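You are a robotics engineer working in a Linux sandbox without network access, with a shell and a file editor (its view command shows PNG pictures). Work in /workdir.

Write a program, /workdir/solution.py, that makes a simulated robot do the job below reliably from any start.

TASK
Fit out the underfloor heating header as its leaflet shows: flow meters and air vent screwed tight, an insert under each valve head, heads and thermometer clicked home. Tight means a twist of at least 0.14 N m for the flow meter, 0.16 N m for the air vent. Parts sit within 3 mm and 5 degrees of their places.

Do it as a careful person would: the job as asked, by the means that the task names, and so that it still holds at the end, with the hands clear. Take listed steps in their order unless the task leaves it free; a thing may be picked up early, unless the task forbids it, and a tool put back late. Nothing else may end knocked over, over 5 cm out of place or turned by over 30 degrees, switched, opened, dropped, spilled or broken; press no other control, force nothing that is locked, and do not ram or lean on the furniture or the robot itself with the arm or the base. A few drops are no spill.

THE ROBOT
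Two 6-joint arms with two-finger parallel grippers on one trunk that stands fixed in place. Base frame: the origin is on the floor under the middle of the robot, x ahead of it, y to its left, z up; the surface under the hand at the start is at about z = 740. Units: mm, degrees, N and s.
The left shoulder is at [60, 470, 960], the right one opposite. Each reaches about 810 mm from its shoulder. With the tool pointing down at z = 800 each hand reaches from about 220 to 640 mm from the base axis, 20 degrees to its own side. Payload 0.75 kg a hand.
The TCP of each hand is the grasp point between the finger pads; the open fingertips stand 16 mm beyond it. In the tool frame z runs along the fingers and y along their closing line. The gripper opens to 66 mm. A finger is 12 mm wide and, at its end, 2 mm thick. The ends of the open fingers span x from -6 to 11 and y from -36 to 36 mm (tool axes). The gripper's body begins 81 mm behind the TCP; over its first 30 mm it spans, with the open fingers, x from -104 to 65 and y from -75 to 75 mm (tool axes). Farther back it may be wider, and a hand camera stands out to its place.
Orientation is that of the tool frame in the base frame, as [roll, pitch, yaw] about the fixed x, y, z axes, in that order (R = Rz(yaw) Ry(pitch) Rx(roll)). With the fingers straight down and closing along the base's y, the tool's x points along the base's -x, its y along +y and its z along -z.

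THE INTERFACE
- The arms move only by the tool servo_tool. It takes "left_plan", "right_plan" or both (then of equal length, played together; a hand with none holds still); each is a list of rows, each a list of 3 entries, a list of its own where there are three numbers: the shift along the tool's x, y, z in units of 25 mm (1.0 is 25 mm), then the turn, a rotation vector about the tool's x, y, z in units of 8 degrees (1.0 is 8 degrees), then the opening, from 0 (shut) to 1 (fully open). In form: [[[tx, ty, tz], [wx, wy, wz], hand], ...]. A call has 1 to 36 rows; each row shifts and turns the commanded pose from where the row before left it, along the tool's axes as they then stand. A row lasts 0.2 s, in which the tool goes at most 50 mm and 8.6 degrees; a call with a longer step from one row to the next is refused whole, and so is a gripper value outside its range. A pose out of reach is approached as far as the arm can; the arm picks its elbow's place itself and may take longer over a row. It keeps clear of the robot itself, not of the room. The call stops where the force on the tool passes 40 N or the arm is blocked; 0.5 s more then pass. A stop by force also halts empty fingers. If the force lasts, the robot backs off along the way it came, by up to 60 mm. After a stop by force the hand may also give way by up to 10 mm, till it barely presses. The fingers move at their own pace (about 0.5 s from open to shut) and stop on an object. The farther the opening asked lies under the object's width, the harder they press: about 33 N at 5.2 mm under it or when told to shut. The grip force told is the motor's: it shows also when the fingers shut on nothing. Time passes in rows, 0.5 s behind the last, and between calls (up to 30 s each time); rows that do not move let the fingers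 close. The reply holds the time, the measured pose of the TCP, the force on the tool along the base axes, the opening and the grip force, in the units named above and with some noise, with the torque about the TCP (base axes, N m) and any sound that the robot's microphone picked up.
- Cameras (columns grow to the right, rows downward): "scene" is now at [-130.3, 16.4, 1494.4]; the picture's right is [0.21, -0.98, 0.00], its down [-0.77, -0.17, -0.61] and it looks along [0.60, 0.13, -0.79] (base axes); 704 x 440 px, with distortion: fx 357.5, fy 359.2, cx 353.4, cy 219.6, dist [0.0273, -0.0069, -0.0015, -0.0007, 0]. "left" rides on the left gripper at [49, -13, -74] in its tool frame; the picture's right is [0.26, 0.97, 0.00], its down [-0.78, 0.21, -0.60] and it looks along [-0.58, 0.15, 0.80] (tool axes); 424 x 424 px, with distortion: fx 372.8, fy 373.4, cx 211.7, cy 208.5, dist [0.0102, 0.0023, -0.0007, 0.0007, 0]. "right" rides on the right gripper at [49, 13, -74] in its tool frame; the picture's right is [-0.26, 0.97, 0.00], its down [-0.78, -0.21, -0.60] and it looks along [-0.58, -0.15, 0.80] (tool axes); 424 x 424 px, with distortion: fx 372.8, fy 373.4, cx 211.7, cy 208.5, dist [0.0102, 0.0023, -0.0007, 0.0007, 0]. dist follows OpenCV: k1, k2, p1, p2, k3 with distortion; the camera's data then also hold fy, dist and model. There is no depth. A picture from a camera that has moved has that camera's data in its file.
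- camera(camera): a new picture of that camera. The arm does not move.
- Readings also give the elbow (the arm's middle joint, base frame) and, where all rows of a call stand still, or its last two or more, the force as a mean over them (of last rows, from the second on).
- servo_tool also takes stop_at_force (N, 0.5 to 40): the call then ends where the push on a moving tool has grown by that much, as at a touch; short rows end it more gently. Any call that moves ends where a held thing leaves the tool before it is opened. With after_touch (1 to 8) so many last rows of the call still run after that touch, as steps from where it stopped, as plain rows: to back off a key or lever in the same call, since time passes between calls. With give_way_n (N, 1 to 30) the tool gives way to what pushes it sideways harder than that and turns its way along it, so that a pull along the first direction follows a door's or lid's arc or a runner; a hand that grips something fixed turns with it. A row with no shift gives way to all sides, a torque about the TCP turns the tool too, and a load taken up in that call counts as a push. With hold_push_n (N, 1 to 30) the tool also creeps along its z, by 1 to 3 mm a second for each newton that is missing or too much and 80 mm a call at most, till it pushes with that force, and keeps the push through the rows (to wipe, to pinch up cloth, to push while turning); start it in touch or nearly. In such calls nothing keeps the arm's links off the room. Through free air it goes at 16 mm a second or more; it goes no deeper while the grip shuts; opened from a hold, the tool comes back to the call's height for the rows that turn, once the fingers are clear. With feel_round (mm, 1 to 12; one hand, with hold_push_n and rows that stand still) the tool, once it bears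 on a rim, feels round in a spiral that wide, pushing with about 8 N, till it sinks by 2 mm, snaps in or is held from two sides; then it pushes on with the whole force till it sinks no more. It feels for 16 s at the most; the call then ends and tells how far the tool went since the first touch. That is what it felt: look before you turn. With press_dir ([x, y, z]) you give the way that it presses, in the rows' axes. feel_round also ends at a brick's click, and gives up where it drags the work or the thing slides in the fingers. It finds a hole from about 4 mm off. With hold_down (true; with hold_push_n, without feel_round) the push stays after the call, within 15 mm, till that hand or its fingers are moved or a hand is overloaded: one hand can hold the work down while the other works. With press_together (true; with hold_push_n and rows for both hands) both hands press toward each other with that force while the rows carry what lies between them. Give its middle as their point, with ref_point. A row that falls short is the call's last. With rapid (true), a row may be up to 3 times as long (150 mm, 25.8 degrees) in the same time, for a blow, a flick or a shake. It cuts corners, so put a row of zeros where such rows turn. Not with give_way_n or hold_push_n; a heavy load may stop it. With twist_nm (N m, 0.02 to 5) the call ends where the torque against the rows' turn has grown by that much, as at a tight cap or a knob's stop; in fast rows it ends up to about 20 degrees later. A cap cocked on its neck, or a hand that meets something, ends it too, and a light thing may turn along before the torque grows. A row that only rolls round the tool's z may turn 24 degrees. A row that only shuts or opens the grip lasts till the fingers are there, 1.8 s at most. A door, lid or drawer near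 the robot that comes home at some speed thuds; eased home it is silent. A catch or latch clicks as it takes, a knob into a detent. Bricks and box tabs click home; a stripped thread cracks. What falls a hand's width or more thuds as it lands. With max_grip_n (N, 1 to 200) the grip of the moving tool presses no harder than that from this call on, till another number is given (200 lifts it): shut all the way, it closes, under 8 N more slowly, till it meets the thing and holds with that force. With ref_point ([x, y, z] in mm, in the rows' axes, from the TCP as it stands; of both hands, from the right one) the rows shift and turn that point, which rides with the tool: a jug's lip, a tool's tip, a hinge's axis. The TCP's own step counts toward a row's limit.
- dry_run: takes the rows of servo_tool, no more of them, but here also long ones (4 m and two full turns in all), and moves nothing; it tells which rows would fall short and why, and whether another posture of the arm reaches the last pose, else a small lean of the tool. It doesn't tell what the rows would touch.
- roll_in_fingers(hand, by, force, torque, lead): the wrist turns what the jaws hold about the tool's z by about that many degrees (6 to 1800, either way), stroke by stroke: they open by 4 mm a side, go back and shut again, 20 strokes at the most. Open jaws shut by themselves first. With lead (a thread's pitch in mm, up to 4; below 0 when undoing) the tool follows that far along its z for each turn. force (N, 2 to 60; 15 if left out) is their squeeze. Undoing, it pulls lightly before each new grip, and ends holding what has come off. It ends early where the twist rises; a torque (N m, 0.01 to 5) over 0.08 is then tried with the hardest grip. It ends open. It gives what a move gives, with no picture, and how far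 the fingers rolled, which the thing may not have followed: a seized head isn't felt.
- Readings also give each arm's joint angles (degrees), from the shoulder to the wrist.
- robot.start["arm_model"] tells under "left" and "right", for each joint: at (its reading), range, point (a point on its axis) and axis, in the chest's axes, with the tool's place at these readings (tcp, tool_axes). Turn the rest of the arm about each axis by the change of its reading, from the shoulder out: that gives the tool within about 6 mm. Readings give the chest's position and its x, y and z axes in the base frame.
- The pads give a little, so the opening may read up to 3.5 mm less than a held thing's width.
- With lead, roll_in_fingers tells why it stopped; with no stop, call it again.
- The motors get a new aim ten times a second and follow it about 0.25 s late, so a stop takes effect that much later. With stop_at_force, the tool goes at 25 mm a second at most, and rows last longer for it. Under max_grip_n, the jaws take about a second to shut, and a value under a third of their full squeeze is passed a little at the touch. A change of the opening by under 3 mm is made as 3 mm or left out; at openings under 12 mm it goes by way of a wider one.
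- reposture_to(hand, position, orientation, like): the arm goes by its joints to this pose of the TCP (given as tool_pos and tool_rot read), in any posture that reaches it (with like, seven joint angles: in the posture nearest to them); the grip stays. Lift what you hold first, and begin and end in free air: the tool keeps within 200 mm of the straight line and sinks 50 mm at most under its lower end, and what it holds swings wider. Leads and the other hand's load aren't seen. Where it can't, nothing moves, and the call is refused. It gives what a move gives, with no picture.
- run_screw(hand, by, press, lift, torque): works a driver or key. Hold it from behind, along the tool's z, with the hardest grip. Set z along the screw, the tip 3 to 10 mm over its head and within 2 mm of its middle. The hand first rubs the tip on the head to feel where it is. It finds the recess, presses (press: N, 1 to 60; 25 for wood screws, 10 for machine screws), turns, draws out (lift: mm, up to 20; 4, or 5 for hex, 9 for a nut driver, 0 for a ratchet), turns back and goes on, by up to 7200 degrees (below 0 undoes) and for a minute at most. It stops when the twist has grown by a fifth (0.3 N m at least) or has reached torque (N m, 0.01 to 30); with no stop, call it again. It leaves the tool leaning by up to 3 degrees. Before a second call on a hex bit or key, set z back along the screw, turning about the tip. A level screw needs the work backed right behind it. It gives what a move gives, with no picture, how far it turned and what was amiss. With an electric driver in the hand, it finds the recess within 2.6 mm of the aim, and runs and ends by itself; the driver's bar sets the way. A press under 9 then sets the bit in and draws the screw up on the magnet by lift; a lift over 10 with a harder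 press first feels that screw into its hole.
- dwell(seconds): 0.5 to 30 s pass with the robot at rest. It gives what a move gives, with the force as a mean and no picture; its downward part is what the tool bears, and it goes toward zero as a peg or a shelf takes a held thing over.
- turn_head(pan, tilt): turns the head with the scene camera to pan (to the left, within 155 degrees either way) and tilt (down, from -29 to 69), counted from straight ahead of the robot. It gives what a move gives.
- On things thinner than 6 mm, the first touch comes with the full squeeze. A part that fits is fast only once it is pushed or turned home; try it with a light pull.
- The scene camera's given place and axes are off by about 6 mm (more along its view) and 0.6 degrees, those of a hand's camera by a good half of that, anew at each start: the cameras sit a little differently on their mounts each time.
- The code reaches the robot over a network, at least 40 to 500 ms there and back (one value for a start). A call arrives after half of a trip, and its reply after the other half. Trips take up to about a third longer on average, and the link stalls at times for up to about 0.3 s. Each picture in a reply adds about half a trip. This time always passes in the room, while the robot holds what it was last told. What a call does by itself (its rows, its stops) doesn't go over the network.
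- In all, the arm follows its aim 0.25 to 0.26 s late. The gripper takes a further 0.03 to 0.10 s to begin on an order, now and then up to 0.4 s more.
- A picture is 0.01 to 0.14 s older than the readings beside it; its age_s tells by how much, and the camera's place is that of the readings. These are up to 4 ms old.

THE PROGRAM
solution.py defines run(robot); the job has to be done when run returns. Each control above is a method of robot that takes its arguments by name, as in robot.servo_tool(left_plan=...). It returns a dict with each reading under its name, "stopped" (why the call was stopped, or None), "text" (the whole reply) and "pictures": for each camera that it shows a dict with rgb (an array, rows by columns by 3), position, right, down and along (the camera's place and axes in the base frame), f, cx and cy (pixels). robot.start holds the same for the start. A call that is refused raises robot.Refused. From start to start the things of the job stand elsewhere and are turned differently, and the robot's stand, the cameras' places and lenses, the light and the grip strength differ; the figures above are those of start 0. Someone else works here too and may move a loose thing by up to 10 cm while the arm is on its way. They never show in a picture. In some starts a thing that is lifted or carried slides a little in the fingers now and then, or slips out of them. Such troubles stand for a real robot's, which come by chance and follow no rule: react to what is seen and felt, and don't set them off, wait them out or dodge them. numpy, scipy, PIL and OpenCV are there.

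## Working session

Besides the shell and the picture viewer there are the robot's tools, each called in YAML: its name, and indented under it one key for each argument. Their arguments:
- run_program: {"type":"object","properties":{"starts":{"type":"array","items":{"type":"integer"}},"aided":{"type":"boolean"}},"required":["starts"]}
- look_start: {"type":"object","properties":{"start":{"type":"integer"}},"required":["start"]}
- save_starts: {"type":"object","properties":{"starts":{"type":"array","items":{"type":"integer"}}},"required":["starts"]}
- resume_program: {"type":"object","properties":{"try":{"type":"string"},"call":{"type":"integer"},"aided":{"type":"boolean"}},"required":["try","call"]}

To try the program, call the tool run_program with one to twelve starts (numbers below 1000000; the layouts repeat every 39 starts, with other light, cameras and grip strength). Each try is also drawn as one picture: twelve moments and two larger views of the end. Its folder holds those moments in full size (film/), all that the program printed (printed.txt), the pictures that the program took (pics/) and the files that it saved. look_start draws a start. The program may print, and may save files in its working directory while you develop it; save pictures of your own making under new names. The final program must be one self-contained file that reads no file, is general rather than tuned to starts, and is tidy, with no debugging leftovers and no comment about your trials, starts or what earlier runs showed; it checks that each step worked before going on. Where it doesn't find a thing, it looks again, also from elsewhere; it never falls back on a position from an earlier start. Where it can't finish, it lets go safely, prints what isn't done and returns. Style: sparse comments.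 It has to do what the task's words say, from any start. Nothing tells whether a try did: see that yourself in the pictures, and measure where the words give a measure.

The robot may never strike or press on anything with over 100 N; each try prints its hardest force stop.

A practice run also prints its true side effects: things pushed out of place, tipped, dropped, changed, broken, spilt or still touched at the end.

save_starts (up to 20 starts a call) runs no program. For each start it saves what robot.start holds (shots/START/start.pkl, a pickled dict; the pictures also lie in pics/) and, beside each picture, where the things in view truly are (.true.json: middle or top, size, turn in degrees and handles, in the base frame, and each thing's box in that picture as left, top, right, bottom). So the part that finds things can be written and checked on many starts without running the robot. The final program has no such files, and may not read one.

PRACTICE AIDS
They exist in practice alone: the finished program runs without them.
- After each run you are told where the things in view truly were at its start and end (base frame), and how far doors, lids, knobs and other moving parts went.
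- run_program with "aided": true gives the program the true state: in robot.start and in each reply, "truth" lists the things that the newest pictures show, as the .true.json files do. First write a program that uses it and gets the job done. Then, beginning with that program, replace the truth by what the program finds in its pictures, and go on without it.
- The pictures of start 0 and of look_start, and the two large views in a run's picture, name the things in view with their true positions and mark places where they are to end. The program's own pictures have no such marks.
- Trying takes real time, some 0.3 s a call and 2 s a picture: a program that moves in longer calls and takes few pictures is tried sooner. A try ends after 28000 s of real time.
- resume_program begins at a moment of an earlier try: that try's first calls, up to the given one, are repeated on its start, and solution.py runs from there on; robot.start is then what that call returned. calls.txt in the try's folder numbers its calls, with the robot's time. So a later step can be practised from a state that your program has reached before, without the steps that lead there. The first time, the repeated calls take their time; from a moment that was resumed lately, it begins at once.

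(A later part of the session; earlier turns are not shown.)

```bash
cd /workdir && cat src/d_sight.py src/e_arm.py
```

```text
# ---------------------------------------------------------------- pictures

# material: typical colour, spread of its brightness, spread of its hue
LOOKS = {
    TABLE: ((72, 88, 106), 0.25, 0.04), BRASS: ((150, 112, 40), 0.45, 0.10), BORE: ((80, 48, 10), 0.45, 0.15),
    STEEL: ((150, 145, 138), 0.45, 0.06), RED: ((165, 45, 42), 0.30, 0.12), BLUE: ((48, 80, 145), 0.30, 0.10),
    WOOD: ((140, 108, 72), 0.35, 0.05), WHITE: ((185, 183, 178), 0.20, 0.03), GREY: ((90, 92, 94), 0.25, 0.04),
    BLACK: ((30, 30, 31), 0.40, 0.06), GLASS: ((135, 140, 143), 0.25, 0.06), PAPER: ((170, 163, 152), 0.30, 0.08),
    HAND: ((30, 28, 26), 0.45, 0.06), MAT: ((75, 105, 75), 0.25, 0.04), OTHER: ((100, 100, 100), 0.60, 0.30),
}
COLOUR, SHADE, TINT = (np.array([LOOKS[m][k] for m in sorted(LOOKS)], float) for k in range(3))


def contrasts():
    """For each two materials, the mix of R, G and B that tells them apart best."""
    spread = (SHADE ** 2)[:, None, None] * COLOUR[:, :, None] * COLOUR[:, None]
    spread += ((TINT * norm(COLOUR, axis=1)) ** 2)[:, None, None] * np.eye(3)
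    return unit(np.linalg.solve(spread[:, None] + spread[None], (COLOUR[None] - COLOUR[:, None])[..., None])[..., 0])


CONTRAST = contrasts()


def camera_pose(picture):
    axes = np.array([picture["right"], picture["down"], picture["along"]]).T
    return pose(Rotation.from_matrix(axes).as_matrix(), picture["position"])


class View:
    """A picture with the camera's pose and what hides parts of it."""

    def __init__(self, picture, T, cover=()):
        self.T, self.cover = T, list(cover)
        self.f, self.c = np.array([picture["f"], picture["fy"]]), np.array([picture["cx"], picture["cy"]])
        self.dist = picture["dist"]
        self.rgb = cv2.GaussianBlur(picture["rgb"].astype(np.float32), (0, 0), 0.6)
        self.size = np.array(self.rgb.shape[1::-1])

    @property
    def eye(self):
        return self.T[:3, 3]

    def moved(self, T, cover):
        view = copy.copy(self)
        view.T, view.cover = T, list(cover)
        return view

    def bend(self, n):
        k1, k2, p1, p2, _ = self.dist
        x, y = n[..., 0], n[..., 1]
        r = np.minimum(x * x + y * y, 2.0)
        s = 1 + k1 * r + k2 * r * r
        return np.stack([x * s + 2 * p1 * x * y + p2 * (r + 2 * x * x), y * s + p1 * (r + 2 * y * y) + 2 * p2 * x * y], -1)

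    def pixels(self, X):
        return self.bend(X[..., :2] / np.maximum(X[..., 2:], 1.0)) * self.f + self.c

    def project(self, P):
        return self.pixels((P - self.eye) @ self.T[:3, :3])

    def rays(self, uv):
        n = goal = (uv - self.c) / self.f
        for _ in range(3):
            n = n + goal - self.bend(n)
        return unit(np.concatenate([n, np.ones(n.shape[:-1] + (1,))], -1)) @ self.T[:3, :3].T

    def inside(self, uv, rim=0):
        return np.all((uv >= rim) & (uv <= self.size - 1 - rim), -1)

    def cast(self, bodies, uv):
        return cast(list(bodies) + self.cover, self.eye, self.rays(uv))


def sample(image, uv):
    flat = uv.reshape(-1, 2).astype(np.float32)
    grid = np.resize(flat, (len(flat) // 1024 + 1, 1024, 2))
    out = cv2.remap(image, grid, None, cv2.INTER_LINEAR, borderMode=cv2.BORDER_REPLICATE)
    return out.reshape((-1,) + image.shape[2:])[:len(flat)].reshape(uv.shape[:-1] + image.shape[2:])


class Outline:
    """Points on the edges of a body that a view should show."""

    def __init__(self, view, body, others=(), spacing=4.0):
        eye = apply(inv(body.T), view.eye)
        parts = [p.edges(eye, spacing * max(norm(eye - p.middle), 40) / view.f[0]) for p in body.pieces]
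        P, D = (np.vstack(x) for x in zip(*parts))
        W = apply(body.T, P)
        uv = view.project(W)
        i = np.flatnonzero(view.inside(uv, 4))
        bodies = [body, *others]
        i = i[cast(bodies + view.cover, view.eye, unit(W[i] - view.eye))[0] > norm(W[i] - view.eye, axis=1) - 0.4]
        n = unit(view.project(W[i] + 0.1 * D[i] @ body.T[:3, :3].T) - uv[i])[:, ::-1] * [1, -1]
        _, stuff, face, owner = (x.reshape(2, -1) for x in view.cast(bodies, np.vstack([uv[i] - n, uv[i] + n])))
        keep = (face[0] != face[1]) & (owner == 0).any(0) & (owner < len(bodies)).all(0) & (stuff != HAND).any(0)
        self.index = i[keep]
        self.view, self.P, self.uv, self.n, self.stuff = view, P[self.index], uv[self.index], n[keep], stuff[:, keep]
        self.plain = (self.stuff[0] == self.stuff[1]) | (self.stuff == OTHER).any(0)
        self.mix = np.where(self.plain[:, None], unit(np.ones(3)), CONTRAST[self.stuff[0], self.stuff[1]])

    def search(self, reach):
        """Keeps the strongest steps in colour across each point."""
        s = np.arange(-reach - 1.5, reach + 1.6, 0.5)
        line = self.uv[:, None] + s[:, None] * self.n[:, None]
        side = 1.3 * (self.n[:, ::-1] * [1, -1])[:, None]
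        rgb = sum(sample(self.view.rgb, line + k * side) for k in (-1, 0, 1)) / 3
        value = np.einsum("nsc,nc->ns", rgb, self.mix)
        step = (value[:, 4:] - value[:, :-4] + value[:, 3:-1] - value[:, 1:-3]) / 3
        step = np.where(self.plain[:, None], np.abs(step), step)
        a, b, c = step[:, :-2], step[:, 1:-1], step[:, 2:]
        strength = np.where((b > a) & (b >= c), b / (rgb[:, 3:-3].mean(-1) + 25), 0)
        place = s[3:-3] + 0.25 * (a - c) / np.minimum(a + c - 2 * b, -1e-6) * (strength > 0)
        best = np.argsort(-strength, 1)[:, :5]
        self.place = np.take_along_axis(place, best, 1)
        strength = np.maximum(np.take_along_axis(strength, best, 1), 0)
        self.strength = strength ** 2 / (strength ** 2 + 0.045 ** 2) * np.where(self.plain, 0.4, 1.0)[:, None]
        self.strength *= np.sqrt(strength / np.maximum(strength[:, :1], 1e-6))
        return self

    def offsets(self, X):
        """How far the points lie along their normals, given in the camera's frame."""
        return np.sum((self.view.pixels(X) - self.uv) * self.n, -1)

    def pull(self, at, width):
        """For points at these offsets: the way to the likeliest edge, and its weight."""
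        gap = self.place - at[:, None]
        weight = self.strength / (1 + (gap / width) ** 2) ** 2
        k = weight.argmax(1)[:, None]
        return np.take_along_axis(gap, k, 1)[:, 0], np.take_along_axis(weight, k, 1)[:, 0]


def fit(body, views, others=(), spread=(20, 20, 20, 8, 8, 8), passes=((10, 6), (5, 3), (3, 1.5)), pivot=None, near=None):
    """Moves the body onto its edges in the views. It may leave `near` by about `spread`, in the pivot's axes.

    Returns how well the edges agree (0 to 1) and the information about the pose."""
    near = body.T if near is None else near
    pivot = near if pivot is None else pivot
    rest, stiff = inv(pivot) @ near, 1 / np.square(spread, dtype=float)
    x, agreement, H = twist_of(inv(pivot) @ body.T @ inv(rest)), 0.0, np.zeros((6, 6))
    for reach, width in passes:
        lines = [o.search(reach) for o in (Outline(v, body, others) for v in views) if len(o.P) > 8]
        if not lines:
            return 0.0, H
        steps = [pivot @ twist(x + e) @ rest for e in 0.01 * np.eye(6)]
        slopes = [np.array([o.offsets(apply(inv(o.view.T) @ T, o.P)) for T in steps]).T / 0.01 for o in lines]
        A, dx = np.vstack(slopes), np.zeros(6)
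        for narrow in np.linspace(1, 0.6, 8):
            gap, w = (np.concatenate(z) for z in zip(*(o.pull(J @ dx, width * narrow) for o, J in zip(lines, slopes))))
            H = A.T @ (A * w[:, None]) / (2 + width * width)
            dx += np.linalg.solve(H + np.diag(stiff), A.T @ (w * gap) / (2 + width * width) - stiff * (x + dx))
        x = x + dx
        body.T = pivot @ twist(x) @ rest
        agreement = w.sum() / sum(np.where(o.plain, 0.4, 1.0).sum() for o in lines)
    return agreement, H


def likeliest(view, body, poses, others=(), blur=2.5, keep=4):
    """The few poses, among many with a similar look, whose edges best suit the blurred picture."""
    line = Outline(view, body, others, 2 * blur)
    pick = np.random.default_rng(0).permutation(np.flatnonzero(~line.plain | line.plain.all()))[:350]
    soft = cv2.GaussianBlur(view.rgb, (0, 0), blur)
    slope = np.dstack([g / (soft.mean(-1, keepdims=True) + 25) for g in np.gradient(soft, axis=(1, 0))]) * blur
    mix = (line.n[pick, :, None] * line.mix[pick, None]).reshape(-1, 6).astype(np.float32)
    scores = []
    for some in np.array_split(poses, len(poses) // 1000 + 1):
        uv = view.pixels(apply(inv(view.T) @ some, line.P[pick]))
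        at = np.clip(np.round(uv).astype(int), 0, view.size - 1)
        step = np.einsum("knc,nc->kn", slope[at[..., 1], at[..., 0]], mix)
        scores.append((np.tanh(np.where(line.plain[pick], np.abs(step), step) / 0.08) * view.inside(uv)).sum(1))
    scores, found = np.concatenate(scores), []
    marks = view.pixels(apply(inv(view.T) @ poses, line.P[pick[:6]]))
    for _ in range(keep if len(pick) else 0):
        k = scores.argmax()
        found.append(poses[k])
        scores[norm(marks - marks[k], axis=-1).max(-1) < 5 * blur] = -np.inf
    return found


def acquire(view, body, poses, others=(), blur=2.5, **limits):
    """Fits the body from the likeliest of these poses and keeps the best fit."""
    best = (0.0, np.zeros((6, 6)), body.T)
    for T in likeliest(view, body, poses, others, blur):
        body.T = T
        result = fit(body, [view], others, passes=((int(4 * blur), 3 * blur), (6, 4), (4, 2.5), (3, 1.5)), **limits)
        best = max(best, (*result, body.T), key=lambda r: r[0])
    body.T = best[2]
    return best[:2]
# ---------------------------------------------------------------- the arms

OPEN = 66.0
PER_ROW = np.array([3.0, 2.5, 3.0, 5.0, 4.0, 6.0])
REVERSAL = np.array([0.03, 0.08, 0.06, 0.2, 0.1, 0.2])
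FLIP_COST = np.array([0.4, 2.0, 0.7, 0.3, 0.5, 0.1])
STIFFNESS = np.array([2.4, 7.0, 5.0, 1.2, 1.2, 0.31])  # N m for each degree that a joint lags


def lattice(corners, step):
    """Points on the faces of a six-sided block; its corners are given in the order of itertools.product."""
    c = np.reshape(corners, (2, 2, 2, 3)).astype(float)
    counts = [int(np.ceil(norm(np.diff(c, axis=k), axis=-1).max() / step)) + 1 for k in range(3)]
    f = grid(*(np.linspace(0, 1, n) for n in counts))
    f = f[np.isin(f, (0, 1)).any(1)]
    w = np.stack([1 - f, f], -1)
    return np.einsum("ni,nj,nk,ijkc->nc", w[:, 0], w[:, 1], w[:, 2], c)


@functools.lru_cache(None)
def hull(opening, side):
    """Points on the hand, and the room that each of them needs."""
    def block(xs, ys, zs, step=20):
        return lattice(list(itertools.product(xs, ys, zs)), step)

    def prism(corners, ys, step):
        return lattice([(x, y, z) for x, z in corners for y in ys], step)

    tip = lattice(fingers(opening, -14)[0].corners, 6.5)
    root = fingers(opening)[0].corners[4:]
    finger = np.vstack([lattice(np.vstack([fingers(opening, -20)[0].corners[4:], root]), 13),
                        block((-27, 27), opening / 2 + np.array([4, 27]), (-62, -42), 18)])
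    body = np.vstack([block((-28, 24), (-75, 75), (-100, -70), 26), block((-38, 38), (-36, 36), (-235, -130), 36),
                      prism([(46, -76), (56, -68), (53, -89), (63, -79)], -15 * side + np.array([-11, 11]), 12),
                      prism([(-58, -117), (-98, -99), (-67, -138), (-109, -119)], (-23, 23), 23)])
    parts = [(tip, 0.0), (tip * [1, -1, 1], 0.0), (finger, 2.0), (finger * [1, -1, 1], 2.0), (body, 4.0)]
    return np.vstack([p for p, _ in parts]), np.concatenate([np.full(len(p), m) for p, m in parts])


class Slack:
    """Learns how far friction and weight leave each joint behind its command, for either way of moving.

    The last term is the drift of the command since it was last known."""

    def __init__(self):
        self.x = np.array([[0, 0, 0.13, 0, 0], [0, -1.6, 0.5, 0.75, 0], [-0.3, 0, 0.1, 0.3, 0],
                           [0, -0.3, 0.2, 0, 0], [0.05, -0.45, 0.22, 0, 0], [0, 0, 0.15, 0, 0]])
        self.P = np.tile(np.diag(np.square([0.1, 0.2, 0.08, 0.15, 0.1])), (6, 1, 1))

    @staticmethod
    def terms(load, way):
        return np.stack([np.ones_like(load), load, way, way * np.abs(load), np.ones_like(load)], -1)

    def lag(self, load, way):
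        return np.sum(self.terms(load, way) * self.x, -1)

    def doubt(self, amount):
        self.P[:, 4, 4] += np.square(amount)

    def reset(self, amount):
        self.x[:, 4] = self.P[:, 4] = self.P[:, :, 4] = 0
        self.doubt(amount)

    def learn(self, load, way, lag, noise):
        a = self.terms(load, way)
        Pa = np.einsum("jkl,jl->jk", self.P, a)
        miss = lag - self.lag(load, way)
        spread = np.maximum(np.sum(a * Pa, 1), np.square(miss / 2))
        Pa[:, 4] += spread - np.sum(a * Pa, 1)
        self.P[:, 4, 4] += spread - np.einsum("jk,jkl,jl->j", a, self.P, a)
        gain = Pa / (spread + noise ** 2)[:, None]
        self.x += gain * miss[:, None]
        self.P -= gain[:, :, None] * Pa[:, None]


class Arm:
    """Poses and joint angles are the true ones: the readings plus the calibrated offsets."""

    def __init__(self, robot, name):
        self.robot, self.name, self.side = robot, name, 1 if name == "left" else -1
        self.chain = Chain(robot.start["arm_model"][name], robot.start["chest position"])
        self.offset, self.slack, self.way, self.lead = np.zeros(6), Slack(), np.zeros(6), np.zeros(6)
        self.take(robot.start)
        self.command, self.synced, self.goal = self.read, False, self.q
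        self.given_mount = self.mount = inv(self.read) @ camera_pose(robot.start["pictures"][name])
        self.first_view = View(robot.start["pictures"][name], self.mount)
        self.opening, self.force, self.heard = OPEN, 200, ""

    def take(self, reply):
        self.reply = reply
        turned = Rotation.from_euler("xyz", reply[self.name + "_tool_rot"], degrees=True).as_matrix()
        self.read = pose(turned, reply[self.name + "_tool_pos"])
        self.width = reply[self.name + "_grip_width"]
        rough = np.array(reply[self.name + "_joint angles"])[JOINTS]
        fine = self.chain.inverse(self.read)
        self.angles = fine if np.all(np.abs(fine - rough) < 2) else rough

    @property
    def q(self):
        return self.angles + self.offset

    @property
    def T(self):
        return self.chain.forward(self.q)

    def solve(self, T):
        return self.chain.inverse(T)

    def ease(self, q):
        """Degrees to the nearest joint limit, stretched elbow or straight wrist."""
        q = q - self.offset
        low, high = np.maximum(self.chain.limits[:, 0] + 4, [-110, -60, 24, -170, 12, -170]), self.chain.limits[:, 1] - 5
        return np.nan_to_num(np.minimum(q - low, high - q).min(-1), nan=-99.0)

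    def look(self):
        picture = self.robot.camera(camera=self.name)["pictures"][self.name]
        angles = self.chain.inverse(camera_pose(picture) @ inv(self.given_mount))
        if 0.03 < np.abs(angles - self.angles).max() < 5:
            self.angles = angles
        T = self.T
        view = View(picture, T @ self.mount, [Body(fingers(self.width, -62, 0.5), T)])
        dbg_set(view, call=self.robot.n, name=self.name)
        return view

    def send(self, aims, **options):
        """Plays commanded poses, one a row. Returns whether they were all played."""
        rows, last = [], self.command
        for aim in aims:
            x = twist_of(inv(last) @ aim)
            n = int(max(norm(x[:3]) / 48, norm(x[3:]) / 8.4)) + 1
            for T in blend(last, aim, np.arange(1, n + 1) / n):
                x, last = twist_of(inv(last) @ T), T
                rows.append([(x[:3] / 25).tolist(), (x[3:] / 8).tolist(), self.opening / OPEN])
        for k in range(0, len(rows), 36):
            self.take(self.robot.servo_tool(**{self.name + "_plan": rows[k:k + 36]}, max_grip_n=self.force, **options))
            self.heard += self.reply["text"]
            if self.reply["stopped"]:
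                self.command, self.way, self.goal, self.lead = self.read, np.zeros(6), self.q, np.zeros(6)
                self.synced = False
                self.slack.reset(0.3)
                return False
        self.command = last
        return True

    def sync(self):
        """Makes the command known again; in free air only."""
        if not self.synced or np.abs(self.slack.x[:, 4] * [2, 1, 1, 0.4, 1, 0.4]).max() > 0.6:
            self.slack.reset(0.1)
            T = self.chain.forward(self.angles + self.slack.lag(self.chain.load(self.q), np.zeros(6)))
            rot = Rotation.from_matrix(T[:3, :3]).as_euler("xyz", degrees=True)
            self.take(self.robot.reposture_to(hand=self.name, position=T[:3, 3].tolist(), orientation=rot.tolist(),
                                              like=self.reply[self.name + "_joint angles"]))
            self.command, self.synced, self.way = T, True, np.zeros(6)

    def play(self, Q, free=True, push=0.0, rest=0, **options):
        """Follows joint angles, one set a row, with the command led by the joints' slack.

        In touch (not `free`) the path goes on from the last one's end, wherever the hand has got to,
        and the command may lead further, so as to push down with `push` newtons."""
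        Q, before = np.vstack([self.q if free else self.goal, Q]), self.angles
        ways, way, turned = [], self.way, Q[0]
        for q in Q[1:]:
            moves = (np.abs(q - turned) > REVERSAL) | ((q - turned) * way > 0)
            way, turned = np.where(moves, np.sign(q - turned), way), np.where(moves, q, turned)
            ways.append(way)
        ways = np.array(ways[:1] + ways)
        lead = -push * np.degrees(self.chain.jacobian(Q[-1])[2]) / 1000 / STIFFNESS
        aims = Q - self.offset + self.slack.lag(self.chain.load(Q), ways) + np.linspace(self.lead, lead, len(Q))
        moved = np.abs(np.diff(Q, axis=0)).sum(0)
        if free and self.synced:
            aims = np.where(moved < 0.01, np.nan_to_num(self.chain.inverse(self.command) - aims[-1]) + aims, aims)
        aims = np.vstack([aims[int(np.array_equal(ways[0], self.way)):]] + [aims[-1]] * rest)
        done = self.send(self.chain.forward(aims), **options)
        if done:
            self.goal, self.way, self.lead = Q[-1], way, lead
            if free:
                self.slack.doubt(0.1 + 0.015 * np.sqrt(moved.max()))
                slid = (moved > 0.01) & (((self.angles - before) * way > 0.05) | (moved > 1) | ((Q[-1] - self.q) * way > 0.05))
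                self.slack.learn(self.chain.load(self.q), way, aims[-1] - self.angles, np.where(slid, 0.05, 99.0))
        return done

    def relax(self):
        """Takes back any push, so that the hand stays where it is when it lets go."""
        self.goal, self.way, self.lead = self.q, np.zeros(6), np.zeros(6)
        T = self.chain.forward(self.angles + self.slack.lag(self.chain.load(self.q), self.way))
        self.send(blend(self.command, T, [0.5, 1]))

    def torque(self, point):
        """The twist on the hand about the upright through a point."""
        force, torque = (np.array(self.reply[self.name + key]) for key in ("_ft_force", "_wrist_torque"))
        return (torque + np.cross(self.T[:3, 3] - point, force) / 1000)[2]

    def joint_line(self, a, b, pace=1.0):
        n = int(np.abs((b - a) / PER_ROW).max() / pace) + 1
        return a + np.arange(1, n + 1)[:, None] / n * (b - a)

    def move(self, T, step=6.0, free=True, rows=1, **options):
        """Goes straight to a pose, `step` mm a row."""
        start = self.T if free else self.chain.forward(self.goal)
        x = twist_of(inv(start) @ T)
        n = int(max(norm(x[:3]), 3 * norm(x[3:])) / step) + rows
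        Q = self.solve(blend(start, T, np.arange(1, n + 1) / n))
        if self.ease(Q).min() < -9:
            raise Trouble("a straight move leaves the arm's reach")
        return self.play(Q, free, **options)

    def error(self, T):
        return np.r_[T[:3, 3] - self.T[:3, 3], turn_of(T[:3, :3] @ self.T[:3, :3].T)]

    def nudge(self, T, point, weight):
        """A small correction of a point of the tool, in which as few joints as possible reverse."""
        arm, e, J = self.T[:3, :3] @ point, self.error(T), self.chain.jacobian(self.q)
        e[:3] += np.cross(np.radians(e[3:]), arm)
        J[:3] += np.cross(np.radians(J[3:].T), arm).T
        A, b, way = np.vstack([J * weight[:, None], 0.15 * np.eye(6)]), np.r_[e * weight, np.zeros(6)], np.where(self.way < 0, -1, 1)
        options = []
        for flips in [(), *itertools.combinations((0, 2, 3, 4, 5), 1), *itertools.combinations((0, 2, 3, 4, 5), 2)]:
            sign = np.where(np.isin(range(6), flips), -way, way)
            step, miss = nnls(A * sign, b)
            options.append((miss ** 2 + sum(FLIP_COST[j] ** 2 for j in flips), tuple(step * sign)))
        return self.play([self.q + min(options)[1]])

    def home(self):
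        return self.solve(pose(np.diag([-1.0, 1, -1]), [300, 400 * self.side, 1020]))

    def hand(self, opening, force=200):
        self.opening, self.force = float(np.clip(opening, 0, OPEN)), force
        self.send([self.command])

    def room(self, T, bodies, opening=None, load=None, cap=30.0):
        """The least room round the hand, and round points that it carries, at each pose."""
        points, need = hull(round(self.width if opening is None else opening), self.side)
        if load is not None:
            points, need = np.vstack([points, load]), np.r_[need, np.zeros(len(load))]
        poses = T.reshape(-1, 4, 4)
        chunks = np.array_split(poses, len(poses) // 300 + 1)
        return np.concatenate([(gaps(apply(c, points), bodies, cap + 7) - need).min(-1) for c in chunks]).reshape(T.shape[:-2])

    def travel(self, q, bodies, load=None, pace=1.0):
        """Goes by the joints, with the shoulder raised on the way as far as obstacles ask."""
        self.sync()
        lift, best = np.array([0, 1.0, 0, 0, 0, 0]), None
        ends = self.room(self.chain.forward(np.array([self.q, q])), bodies, load=load)
        for a, b in sorted(itertools.product((0, 5, 11, 20, 32), repeat=2), key=sum):
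            stops = [self.q, self.q - a * lift, q - b * lift, q]
            Q = np.vstack([self.joint_line(u, v, pace) for u, v in zip(stops, stops[1:]) if norm(u - v) > 1e-6] or [q[None]])
            T = self.chain.forward(Q)
            way = np.cumsum(norm(np.diff(T[:, :3, 3], axis=0, prepend=self.T[None, :3, 3]), axis=1))
            need = np.minimum(25, np.minimum(ends[0] - 2 + way / 6, ends[1] - 2 + (way[-1] - way) / 6))
            spare = (self.room(T, bodies, load=load) - need).min()
            if best is None or spare > best[0]:
                best = spare, Q
            if spare >= 0:
                break
        if best[0] < -20:
            raise Trouble("no free way for the arm")
        if not self.play(best[1], rest=1):
            raise Trouble("the arm was stopped on its way: %s" % self.reply["stopped"])
```

```bash
cd /workdir && cat src/f_calib.py src/g_find.py
```

```text
# ---------------------------------------------------------------- calibration

def hand_poses(rng, n, tilts):
    """Random orientations of the tool, tilted from straight down by so many degrees."""
    lean = turn(heading(rng.uniform(0, 360, n)) * rng.uniform(*tilts, n)[:, None])
    return lean @ about(EZ, rng.uniform(0, 360, n)) @ np.diag([-1.0, 1, -1])


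def viewpoints(arm, rng, target, distances, tilts, n=1500):
    """Reachable poses that put the target into the free part of the hand camera's picture."""
    R = hand_poses(rng, n, tilts)
    ray = unit(np.c_[rng.uniform(-0.1, 0.1, n), rng.uniform(-0.22, 0.02, n), np.ones(n)])
    seen = apply(arm.mount, ray * rng.uniform(*distances, n)[:, None])
    T = pose(R, target - (R @ seen[..., None])[..., 0])
    q = arm.solve(T)
    ok = (arm.ease(q) > 6) & (np.abs(q[:, 3]) < 110) & (np.abs(q[:, 5]) < 150)
    return T[ok], q[ok]


def tour(start, postures):
    """The postures in an order with little travel."""
    order, left = [start], list(postures)
    while left:
        order.append(left.pop(int(np.argmin([np.abs((q - order[-1]) / PER_ROW).max() for q in left]))))
    return order[1:]


class Calibration:
    """Finds the header's pose, the joints' offsets and the cameras' mounts from views of the header and the fingers."""

    SPREAD = np.r_[25, 25, 4, 2, np.tile(np.r_[[2.5] * 6, 3, 3, 5, 0.4, 0.4, 0.4], 2)]

    def __init__(self, arms, header):
        self.arms, self.header, self.guess = arms, header, header.T[:3, 3] * [1, 1, 0] + TOP * EZ
        self.x, self.sights, self.tips = np.zeros(28), [[] for _ in arms], [None for _ in arms]

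    @staticmethod
    def whiten(information, floor):
        spread = np.linalg.inv(information + 1e-4 * np.eye(6)) + np.diag(np.square(floor))
        return np.linalg.cholesky(np.linalg.inv(spread)).T

    def unpack(self, x):
        own = x[4:].reshape(2, 12)
        mounts = [arm.given_mount @ twist(p[6:]) for arm, p in zip(self.arms, own)]
        return pose(about(EZ, x[3]), self.guess + x[:3]), own[:, :6], mounts

    def misfit(self, x):
        header, offsets, mounts = self.unpack(x)
        out = [x / self.SPREAD]
        for arm, offset, mount, sights, tips in zip(self.arms, offsets, mounts, self.sights, self.tips):
            if tips:
                out.append(tips[1] @ twist_of(inv(mount) @ tips[0]))
            if sights:
                angles, seen, weight = map(np.array, zip(*sights))
                E = inv(arm.chain.forward(angles + offset) @ mount) @ header @ seen
                out.append((weight @ np.c_[E[:, :3, 3], turn_of(E[:, :3, :3])][..., None]).ravel())
        return np.concatenate(out)

    def solve(self):
        self.x = least_squares(self.misfit, self.x, loss="soft_l1", f_scale=1.5, x_scale=self.SPREAD).x
        self.header.T, offsets, mounts = self.unpack(self.x)
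        for arm, offset, mount in zip(self.arms, offsets, mounts):
            arm.offset, arm.mount = offset, mount

    def see_fingers(self, arm, views):
        hand, backdrop = Body(fingers(arm.width, -55)), [Body([box(PAPER, (-900, 900), (-900, 900), (200, 210))])]
        views = [view.moved(arm.given_mount, ()) for view in views]
        limits = dict(spread=(3, 3, 5, 0.4, 0.4, 0.4), pivot=arm.given_mount, near=np.eye(4))
        shifts = grid(span(9, 0.75), span(9, 0.75), span(12, 2)) @ arm.given_mount[:3, :3].T
        acquire(views[0], hand, pose(None, shifts), backdrop, **limits)
        agreement, information = fit(hand, views, backdrop, passes=((4, 2.5), (3, 1.5)), **limits)
        if agreement > 0.3:
            floor = [0.25, 0.25, 0.4, 0.15, 0.15, 0.15]
            self.tips[self.arms.index(arm)] = inv(hand.T) @ arm.given_mount, self.whiten(information / len(views), floor)
            self.solve()
        return agreement

    def see_header(self, arm, view, others, doubt):
        """Adds a view in which the header may be off by `doubt` degrees."""
        body = Body(HEADER, self.header.T)
        if doubt > 1:
            turns = grid(span(doubt, 0.6), span(doubt, 0.6), span(min(doubt, 6), 2))
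            poses = view.T @ pose(turn(turns)) @ inv(view.T) @ body.T
            agreement, information = acquire(view, body, poses, others, spread=(40, 40, 40, 8, 8, 8), pivot=view.T)
        else:
            agreement, information = fit(body, [view], others, (3, 3, 3, 1, 1, 1), ((6, 4), (4, 2.5), (3, 1.5)), view.T)
        if agreement > 0.24:
            sight = arm.angles, inv(body.T) @ view.T, self.whiten(information, [0.2, 0.2, 0.2, 0.06, 0.06, 0.06])
            self.sights[self.arms.index(arm)].append(sight)
            self.solve()
        return agreement

    def best_views(self, arm, rng, bodies, count):
        """Postures that tell most about the offsets."""
        middle = apply(self.header.T, np.array([-10, 30.0 * arm.side, 55]))
        T, q = viewpoints(arm, rng, middle, (190, 300), (0, 65), 2500)
        eyes = (T @ arm.mount)[:, :3, 3]
        ok = (arm.room(T, bodies, OPEN, cap=60) > 45) & (unit(eyes - middle)[:, 2] > 0.45)
        q = q[ok]
        camera = arm.chain.forward(q) @ arm.mount
        moved = [arm.chain.forward(q + e) @ arm.mount for e in np.eye(6)] + [camera @ twist(e) for e in np.eye(6)]
        moved += [shifted(camera, e) for e in np.eye(3)]
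        E = inv(camera) @ np.array(moved)
        A = np.concatenate([E[..., :3, 3] / 0.6, turn_of(E[..., :3, :3].reshape(-1, 3, 3)).reshape(15, -1, 3) / 0.12], -1)
        gains, known, chosen = np.einsum("ank,bnk->nab", A, A), np.diag(1 / np.square([2.5] * 6 + [0.3] * 6 + [20, 20, 3])), []
        for _ in range(min(count, len(q))):
            k = np.linalg.slogdet(known + gains)[1].argmax()
            known, gains[k] = known + gains[k], 0
            chosen.append(q[k])
        return tour(arm.q, chosen)
# ---------------------------------------------------------------- finding loose things

# material: log brightness, warmth and purpleness as against the table, and their spreads
TONES = {
    TABLE: (-0.1, 0.03, 0.0, 0.28, 0.07, 0.035), BRASS: (-0.2, 1.25, -0.55, 0.4, 0.33, 0.18),
    BORE: (-1.2, 2.1, -0.8, 0.5, 0.6, 0.35), STEEL: (0.2, 0.39, -0.03, 0.48, 0.2, 0.08),
    RED: (-0.25, 1.4, 0.92, 0.35, 0.3, 0.25), BLUE: (-0.27, -0.6, 0.14, 0.36, 0.27, 0.09),
    WOOD: (0.05, 0.82, -0.16, 0.45, 0.1, 0.05), WHITE: (0.72, 0.29, -0.01, 0.27, 0.08, 0.035),
    GREY: (0.0, 0.29, -0.01, 0.33, 0.09, 0.04), BLACK: (-0.8, 0.28, 0.0, 0.5, 0.14, 0.06),
    GLASS: (0.33, 0.28, 0.01, 0.22, 0.1, 0.06), PAPER: (0.6, 0.33, -0.02, 0.45, 0.12, 0.06),
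    HAND: (-0.8, 0.35, -0.01, 0.4, 0.12, 0.05), MAT: (-0.1, 0.29, -0.39, 0.28, 0.08, 0.05),
    OTHER: (0.0, 0.5, 0.0, 0.9, 0.7, 0.45),
}
TONE = np.array([TONES[m] for m in sorted(TONES)], np.float32)
TONE_AXES = np.array([[1 / 3, 1, 1], [1 / 3, 0, -2], [1 / 3, -1, 1]], np.float32)
TABLE_TONE = np.array([4.5, -0.19, -0.02], np.float32)


class Evidence:
    """How much better each material explains a view's colours than the things known to be there, from -1 to 1."""

    def __init__(self, view, bodies):
        self.view, shape = view, tuple((view.size[::-1] + 1) // 2)
        uv = 2.0 * grid(range(shape[0]), range(shape[1]))[:, ::-1]
        depth, stuff, _, _ = (x.reshape(shape) for x in view.cast(bodies, uv))
        self.depth = cv2.erode(np.where(stuff == OTHER, 0, depth).astype(np.float32), np.ones((3, 3)))
        tone = np.log(view.rgb[::2, ::2] + 4) @ TONE_AXES - TABLE_TONE
        for reach in (0.3, 0.15):
            table = (stuff == TABLE) & np.all(np.abs(tone) < [3 * reach, reach, 0.1], -1)
            if table.sum() > 300:
                tone -= np.median(tone[table], 0)
        likely = -3.5 * np.log1p(np.square((tone[:, :, None] - TONE[:, :3]) / TONE[:, 3:]).sum(-1) / 4)
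        likely -= np.log(TONE[:, 3:]).sum(1)
        known = np.dstack([cv2.dilate((stuff == m).astype(np.uint8), np.ones((3, 3))) > 0 for m in range(len(TONE))])
        known[..., BRASS] |= known[..., STEEL] | known[..., BORE]
        known[..., [TABLE, MAT]] = True
        usual = np.maximum(np.where(known, likely, -99).max(-1), likely[..., OTHER] - 1)
        self.gain = np.tanh((likely - np.maximum(usual, likely[..., WOOD])[..., None]) / 3)
        self.gain[..., WOOD] = np.tanh((likely[..., WOOD] - np.maximum(usual, likely[..., BRASS])) / 3)
        self.gain[..., TABLE] = -self.gain[..., [BRASS, RED, BLUE, WHITE, GLASS, BLACK]].max(-1)

    def at(self, P, stuff):
        """The gain at these points, and how much it counts."""
        X = (P - self.view.eye) @ self.view.T[:3, :3]
        uv, distance = self.view.pixels(X), norm(X, axis=-1)
        u, v = np.moveaxis(np.clip(np.round(uv / 2), 0, np.array(self.depth.shape[::-1]) - 1).astype(int), -1, 0)
        shown = self.view.inside(uv) & (X[..., 2] > 20) & (distance < self.depth[v, u] + 6)
        return self.gain[v, u, stuff], shown * np.minimum(self.view.f[0] / distance, 1.5) ** 2

    def sees(self, P, rim=0):
        X = (P - self.view.eye) @ self.view.T[:3, :3]
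        return self.view.inside(self.view.pixels(X), -rim) & (X[..., 2] > 20)


def fused(proofs, P, stuff):
    gain, weight = np.moveaxis([proof.at(P, stuff) for proof in proofs], 1, 0)
    return (gain * weight).sum(0) / (weight.sum(0) + 0.02)


def likeness(kind, poses, proofs, stuff=None):
    """How well the colours suit a part (or that material) at each pose, from -1 to 1, and how much of it is seen."""
    middles, axes = apply(poses, kind.middle[None])[:, 0], poses[:, :3, 2]
    total, seen, best = np.zeros((3, len(poses)))
    for proof in proofs:
        i = np.flatnonzero(proof.sees(middles, 90))
        to = unit(proof.view.eye - middles[i])
        y = unit(np.cross(axes[i], to))
        k = np.round(angle(axes[i], to) / 10).astype(int)
        P = middles[i, None] + kind.sides[0][k] @ np.stack([np.cross(y, axes[i]), y, axes[i]], 1)
        gain, weight = proof.at(P, kind.sides[1][k] if stuff is None else stuff)
        total[i] += (gain * weight).mean(1)
        seen[i] += weight.mean(1)
        best[i] = np.maximum(best[i], (weight > 0).mean(1))
    return np.array([total / (seen + 0.02), best])


def refit(part, proofs, others, doubt=4.0, rise=2.5, lean=6.0):
    """Fits a part that is off by about `doubt` mm in the best views of it, and rates the result."""
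    ring = part.middle + 12 * heading(np.arange(0, 360, 60))
    views = [p.view for p in sorted(proofs, key=lambda p: -p.at(ring, 0)[1].sum())[:3] if p.sees(part.middle, 20)]
    part.quality = 0.0
    if views:
        scale = min(v.f[0] / norm(v.eye - part.middle) for v in views)
        passes = [(r, r * 0.6) for r in (18, 10, 6) if r < 2.5 * doubt * scale] + [(4, 2.2), (3, 1.5)]
        agreement = fit(part, views, others, (doubt, doubt, rise, lean, lean, 2 * lean), passes, pose(None, part.middle))[0]
        like, shown = likeness(part.kind, part.T[None], proofs)[:, 0]
        part.quality = (like + 1.5 * min(agreement, 0.65)) / 2 * min(shown / 0.65, 1)
    return part


def candidates(kind, proofs, spots, others, count):
    """The likeliest parts of a kind that lie on these spots."""
    colours = np.argsort(-np.bincount(kind.sides[1].ravel()))[:1 + (kind is THERMOMETER)]
    poses, found = [], []
    for tilt in kind.rests:
        height = apply(kind.resting(tilt), kind.middle)
        seeds = spots[np.max([fused(proofs, spots + height, m) for m in colours], 0) > 0.15]
        yaws = np.arange(0, 360 if tilt % 180 else 1, 15.0)
        poses.append(kind.resting(tilt, yaws[:, None], seeds[None]).reshape(-1, 4, 4))
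    poses = np.concatenate(poses)
    like, shown = np.concatenate([likeness(kind, p, proofs) for p in np.array_split(poses, len(poses) // 4000 + 1)], 1)
    scores, middles = like * np.minimum(shown / 0.65, 1), apply(poses, kind.middle[None])[:, 0]
    while len(found) < count and scores.max(initial=0) > 0.25:
        here = norm(middles - middles[scores.argmax()], axis=1) < 0.8 * kind.width
        tried, local = [], np.where(here, scores, -1)
        while local.max() > 0.7 * scores.max() and len(tried) < 4:
            T = poses[local.argmax()]
            local[angle(poses[:, :3, 2], T[:3, 2]) < 35] = -1
            tried.append(refit(Part(kind, T), proofs, others))
        found.append(max(tried, key=lambda part: part.quality))
        scores[here] = -1
    return found


def overlap(a, b):
    core = apply(a.T, np.linspace(0.2, 0.8, 5)[:, None] * a.kind.length * EZ)
    return gaps(core, [b]).min() < 2


def find_parts(proofs, spots, others):
    """All parts on these spots; where two claim the same place, the better and larger one wins."""
    found, parts = [p for kind in KINDS for p in candidates(kind, proofs, spots, others, len(kind.places) + 3)], []
    for part in sorted(found, key=lambda p: -p.quality * p.kind.sides[2].max() ** 0.3):
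        if part.quality > 0.5 and not any(overlap(part, p) or overlap(p, part) for p in parts):
            parts.append(part)
    return parts


def read_dial(part, proofs):
    """Turns a thermometer's x axis to its blue triangle. Returns whether that was seen."""
    P = grid(span(18, 0.5), span(18, 0.5), [part.kind.length])
    P = P[norm(P[:, :2], axis=1) < 18]
    above = [p for p in proofs if angle(p.view.eye - part.middle, part.axis) < 72]
    blue = P[fused(above, apply(part.T, P), BLUE) > 0.3] if above else []
    if len(blue) < 40:
        return False
    blue = blue[norm(blue - np.median(blue, 0), axis=1) < 8]
    part.T = part.T @ pose(about(EZ, bearing(blue.mean(0))))
    return True


def find_blocks(proofs, frame, others):
    """The wooden blocks on the table."""
    xs, ys = np.arange(-250, 260, 3.0), span(470, 3.0)
    P = apply(frame, grid(xs, ys, [20]))
    mask = (fused(proofs, P, WOOD) > 0.2) & (gaps(P - 12 * EZ, others[:2]) > 2)
    mask = cv2.morphologyEx(mask.reshape(len(xs), -1).astype(np.uint8), cv2.MORPH_OPEN, np.ones((5, 5)))
    count, labels = cv2.connectedComponents(mask)
    found = [(0.25, None)] * len(BLOCKS)
    for label in range(1, count):
        cells = np.argwhere(labels == label)
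        (x, y), size, yaw = cv2.minAreaRect((3.0 * cells + [xs[0], ys[0]]).astype(np.float32))
        for k, pieces in enumerate(BLOCKS):
            full = np.ptp(pieces[0].corners, axis=0)[:2]
            if 0.4 < 9 * len(cells) / full.prod() < 1.4:
                block = Body(pieces, frame @ pose(about(EZ, yaw + 90 * (size[0] > size[1])), [x, y, 0]))
                views = [p.view for p in proofs if p.sees(block.T[:3, 3], 30)]
                agreement = fit(block, views, others, (10, 10, 1, 0.3, 0.3, 8), ((16, 10), (8, 5), (5, 3), (3, 1.5)))[0]
                found[k] = max(found[k], (agreement, block), key=lambda f: f[0])
    return [block for _, block in found if block]
```

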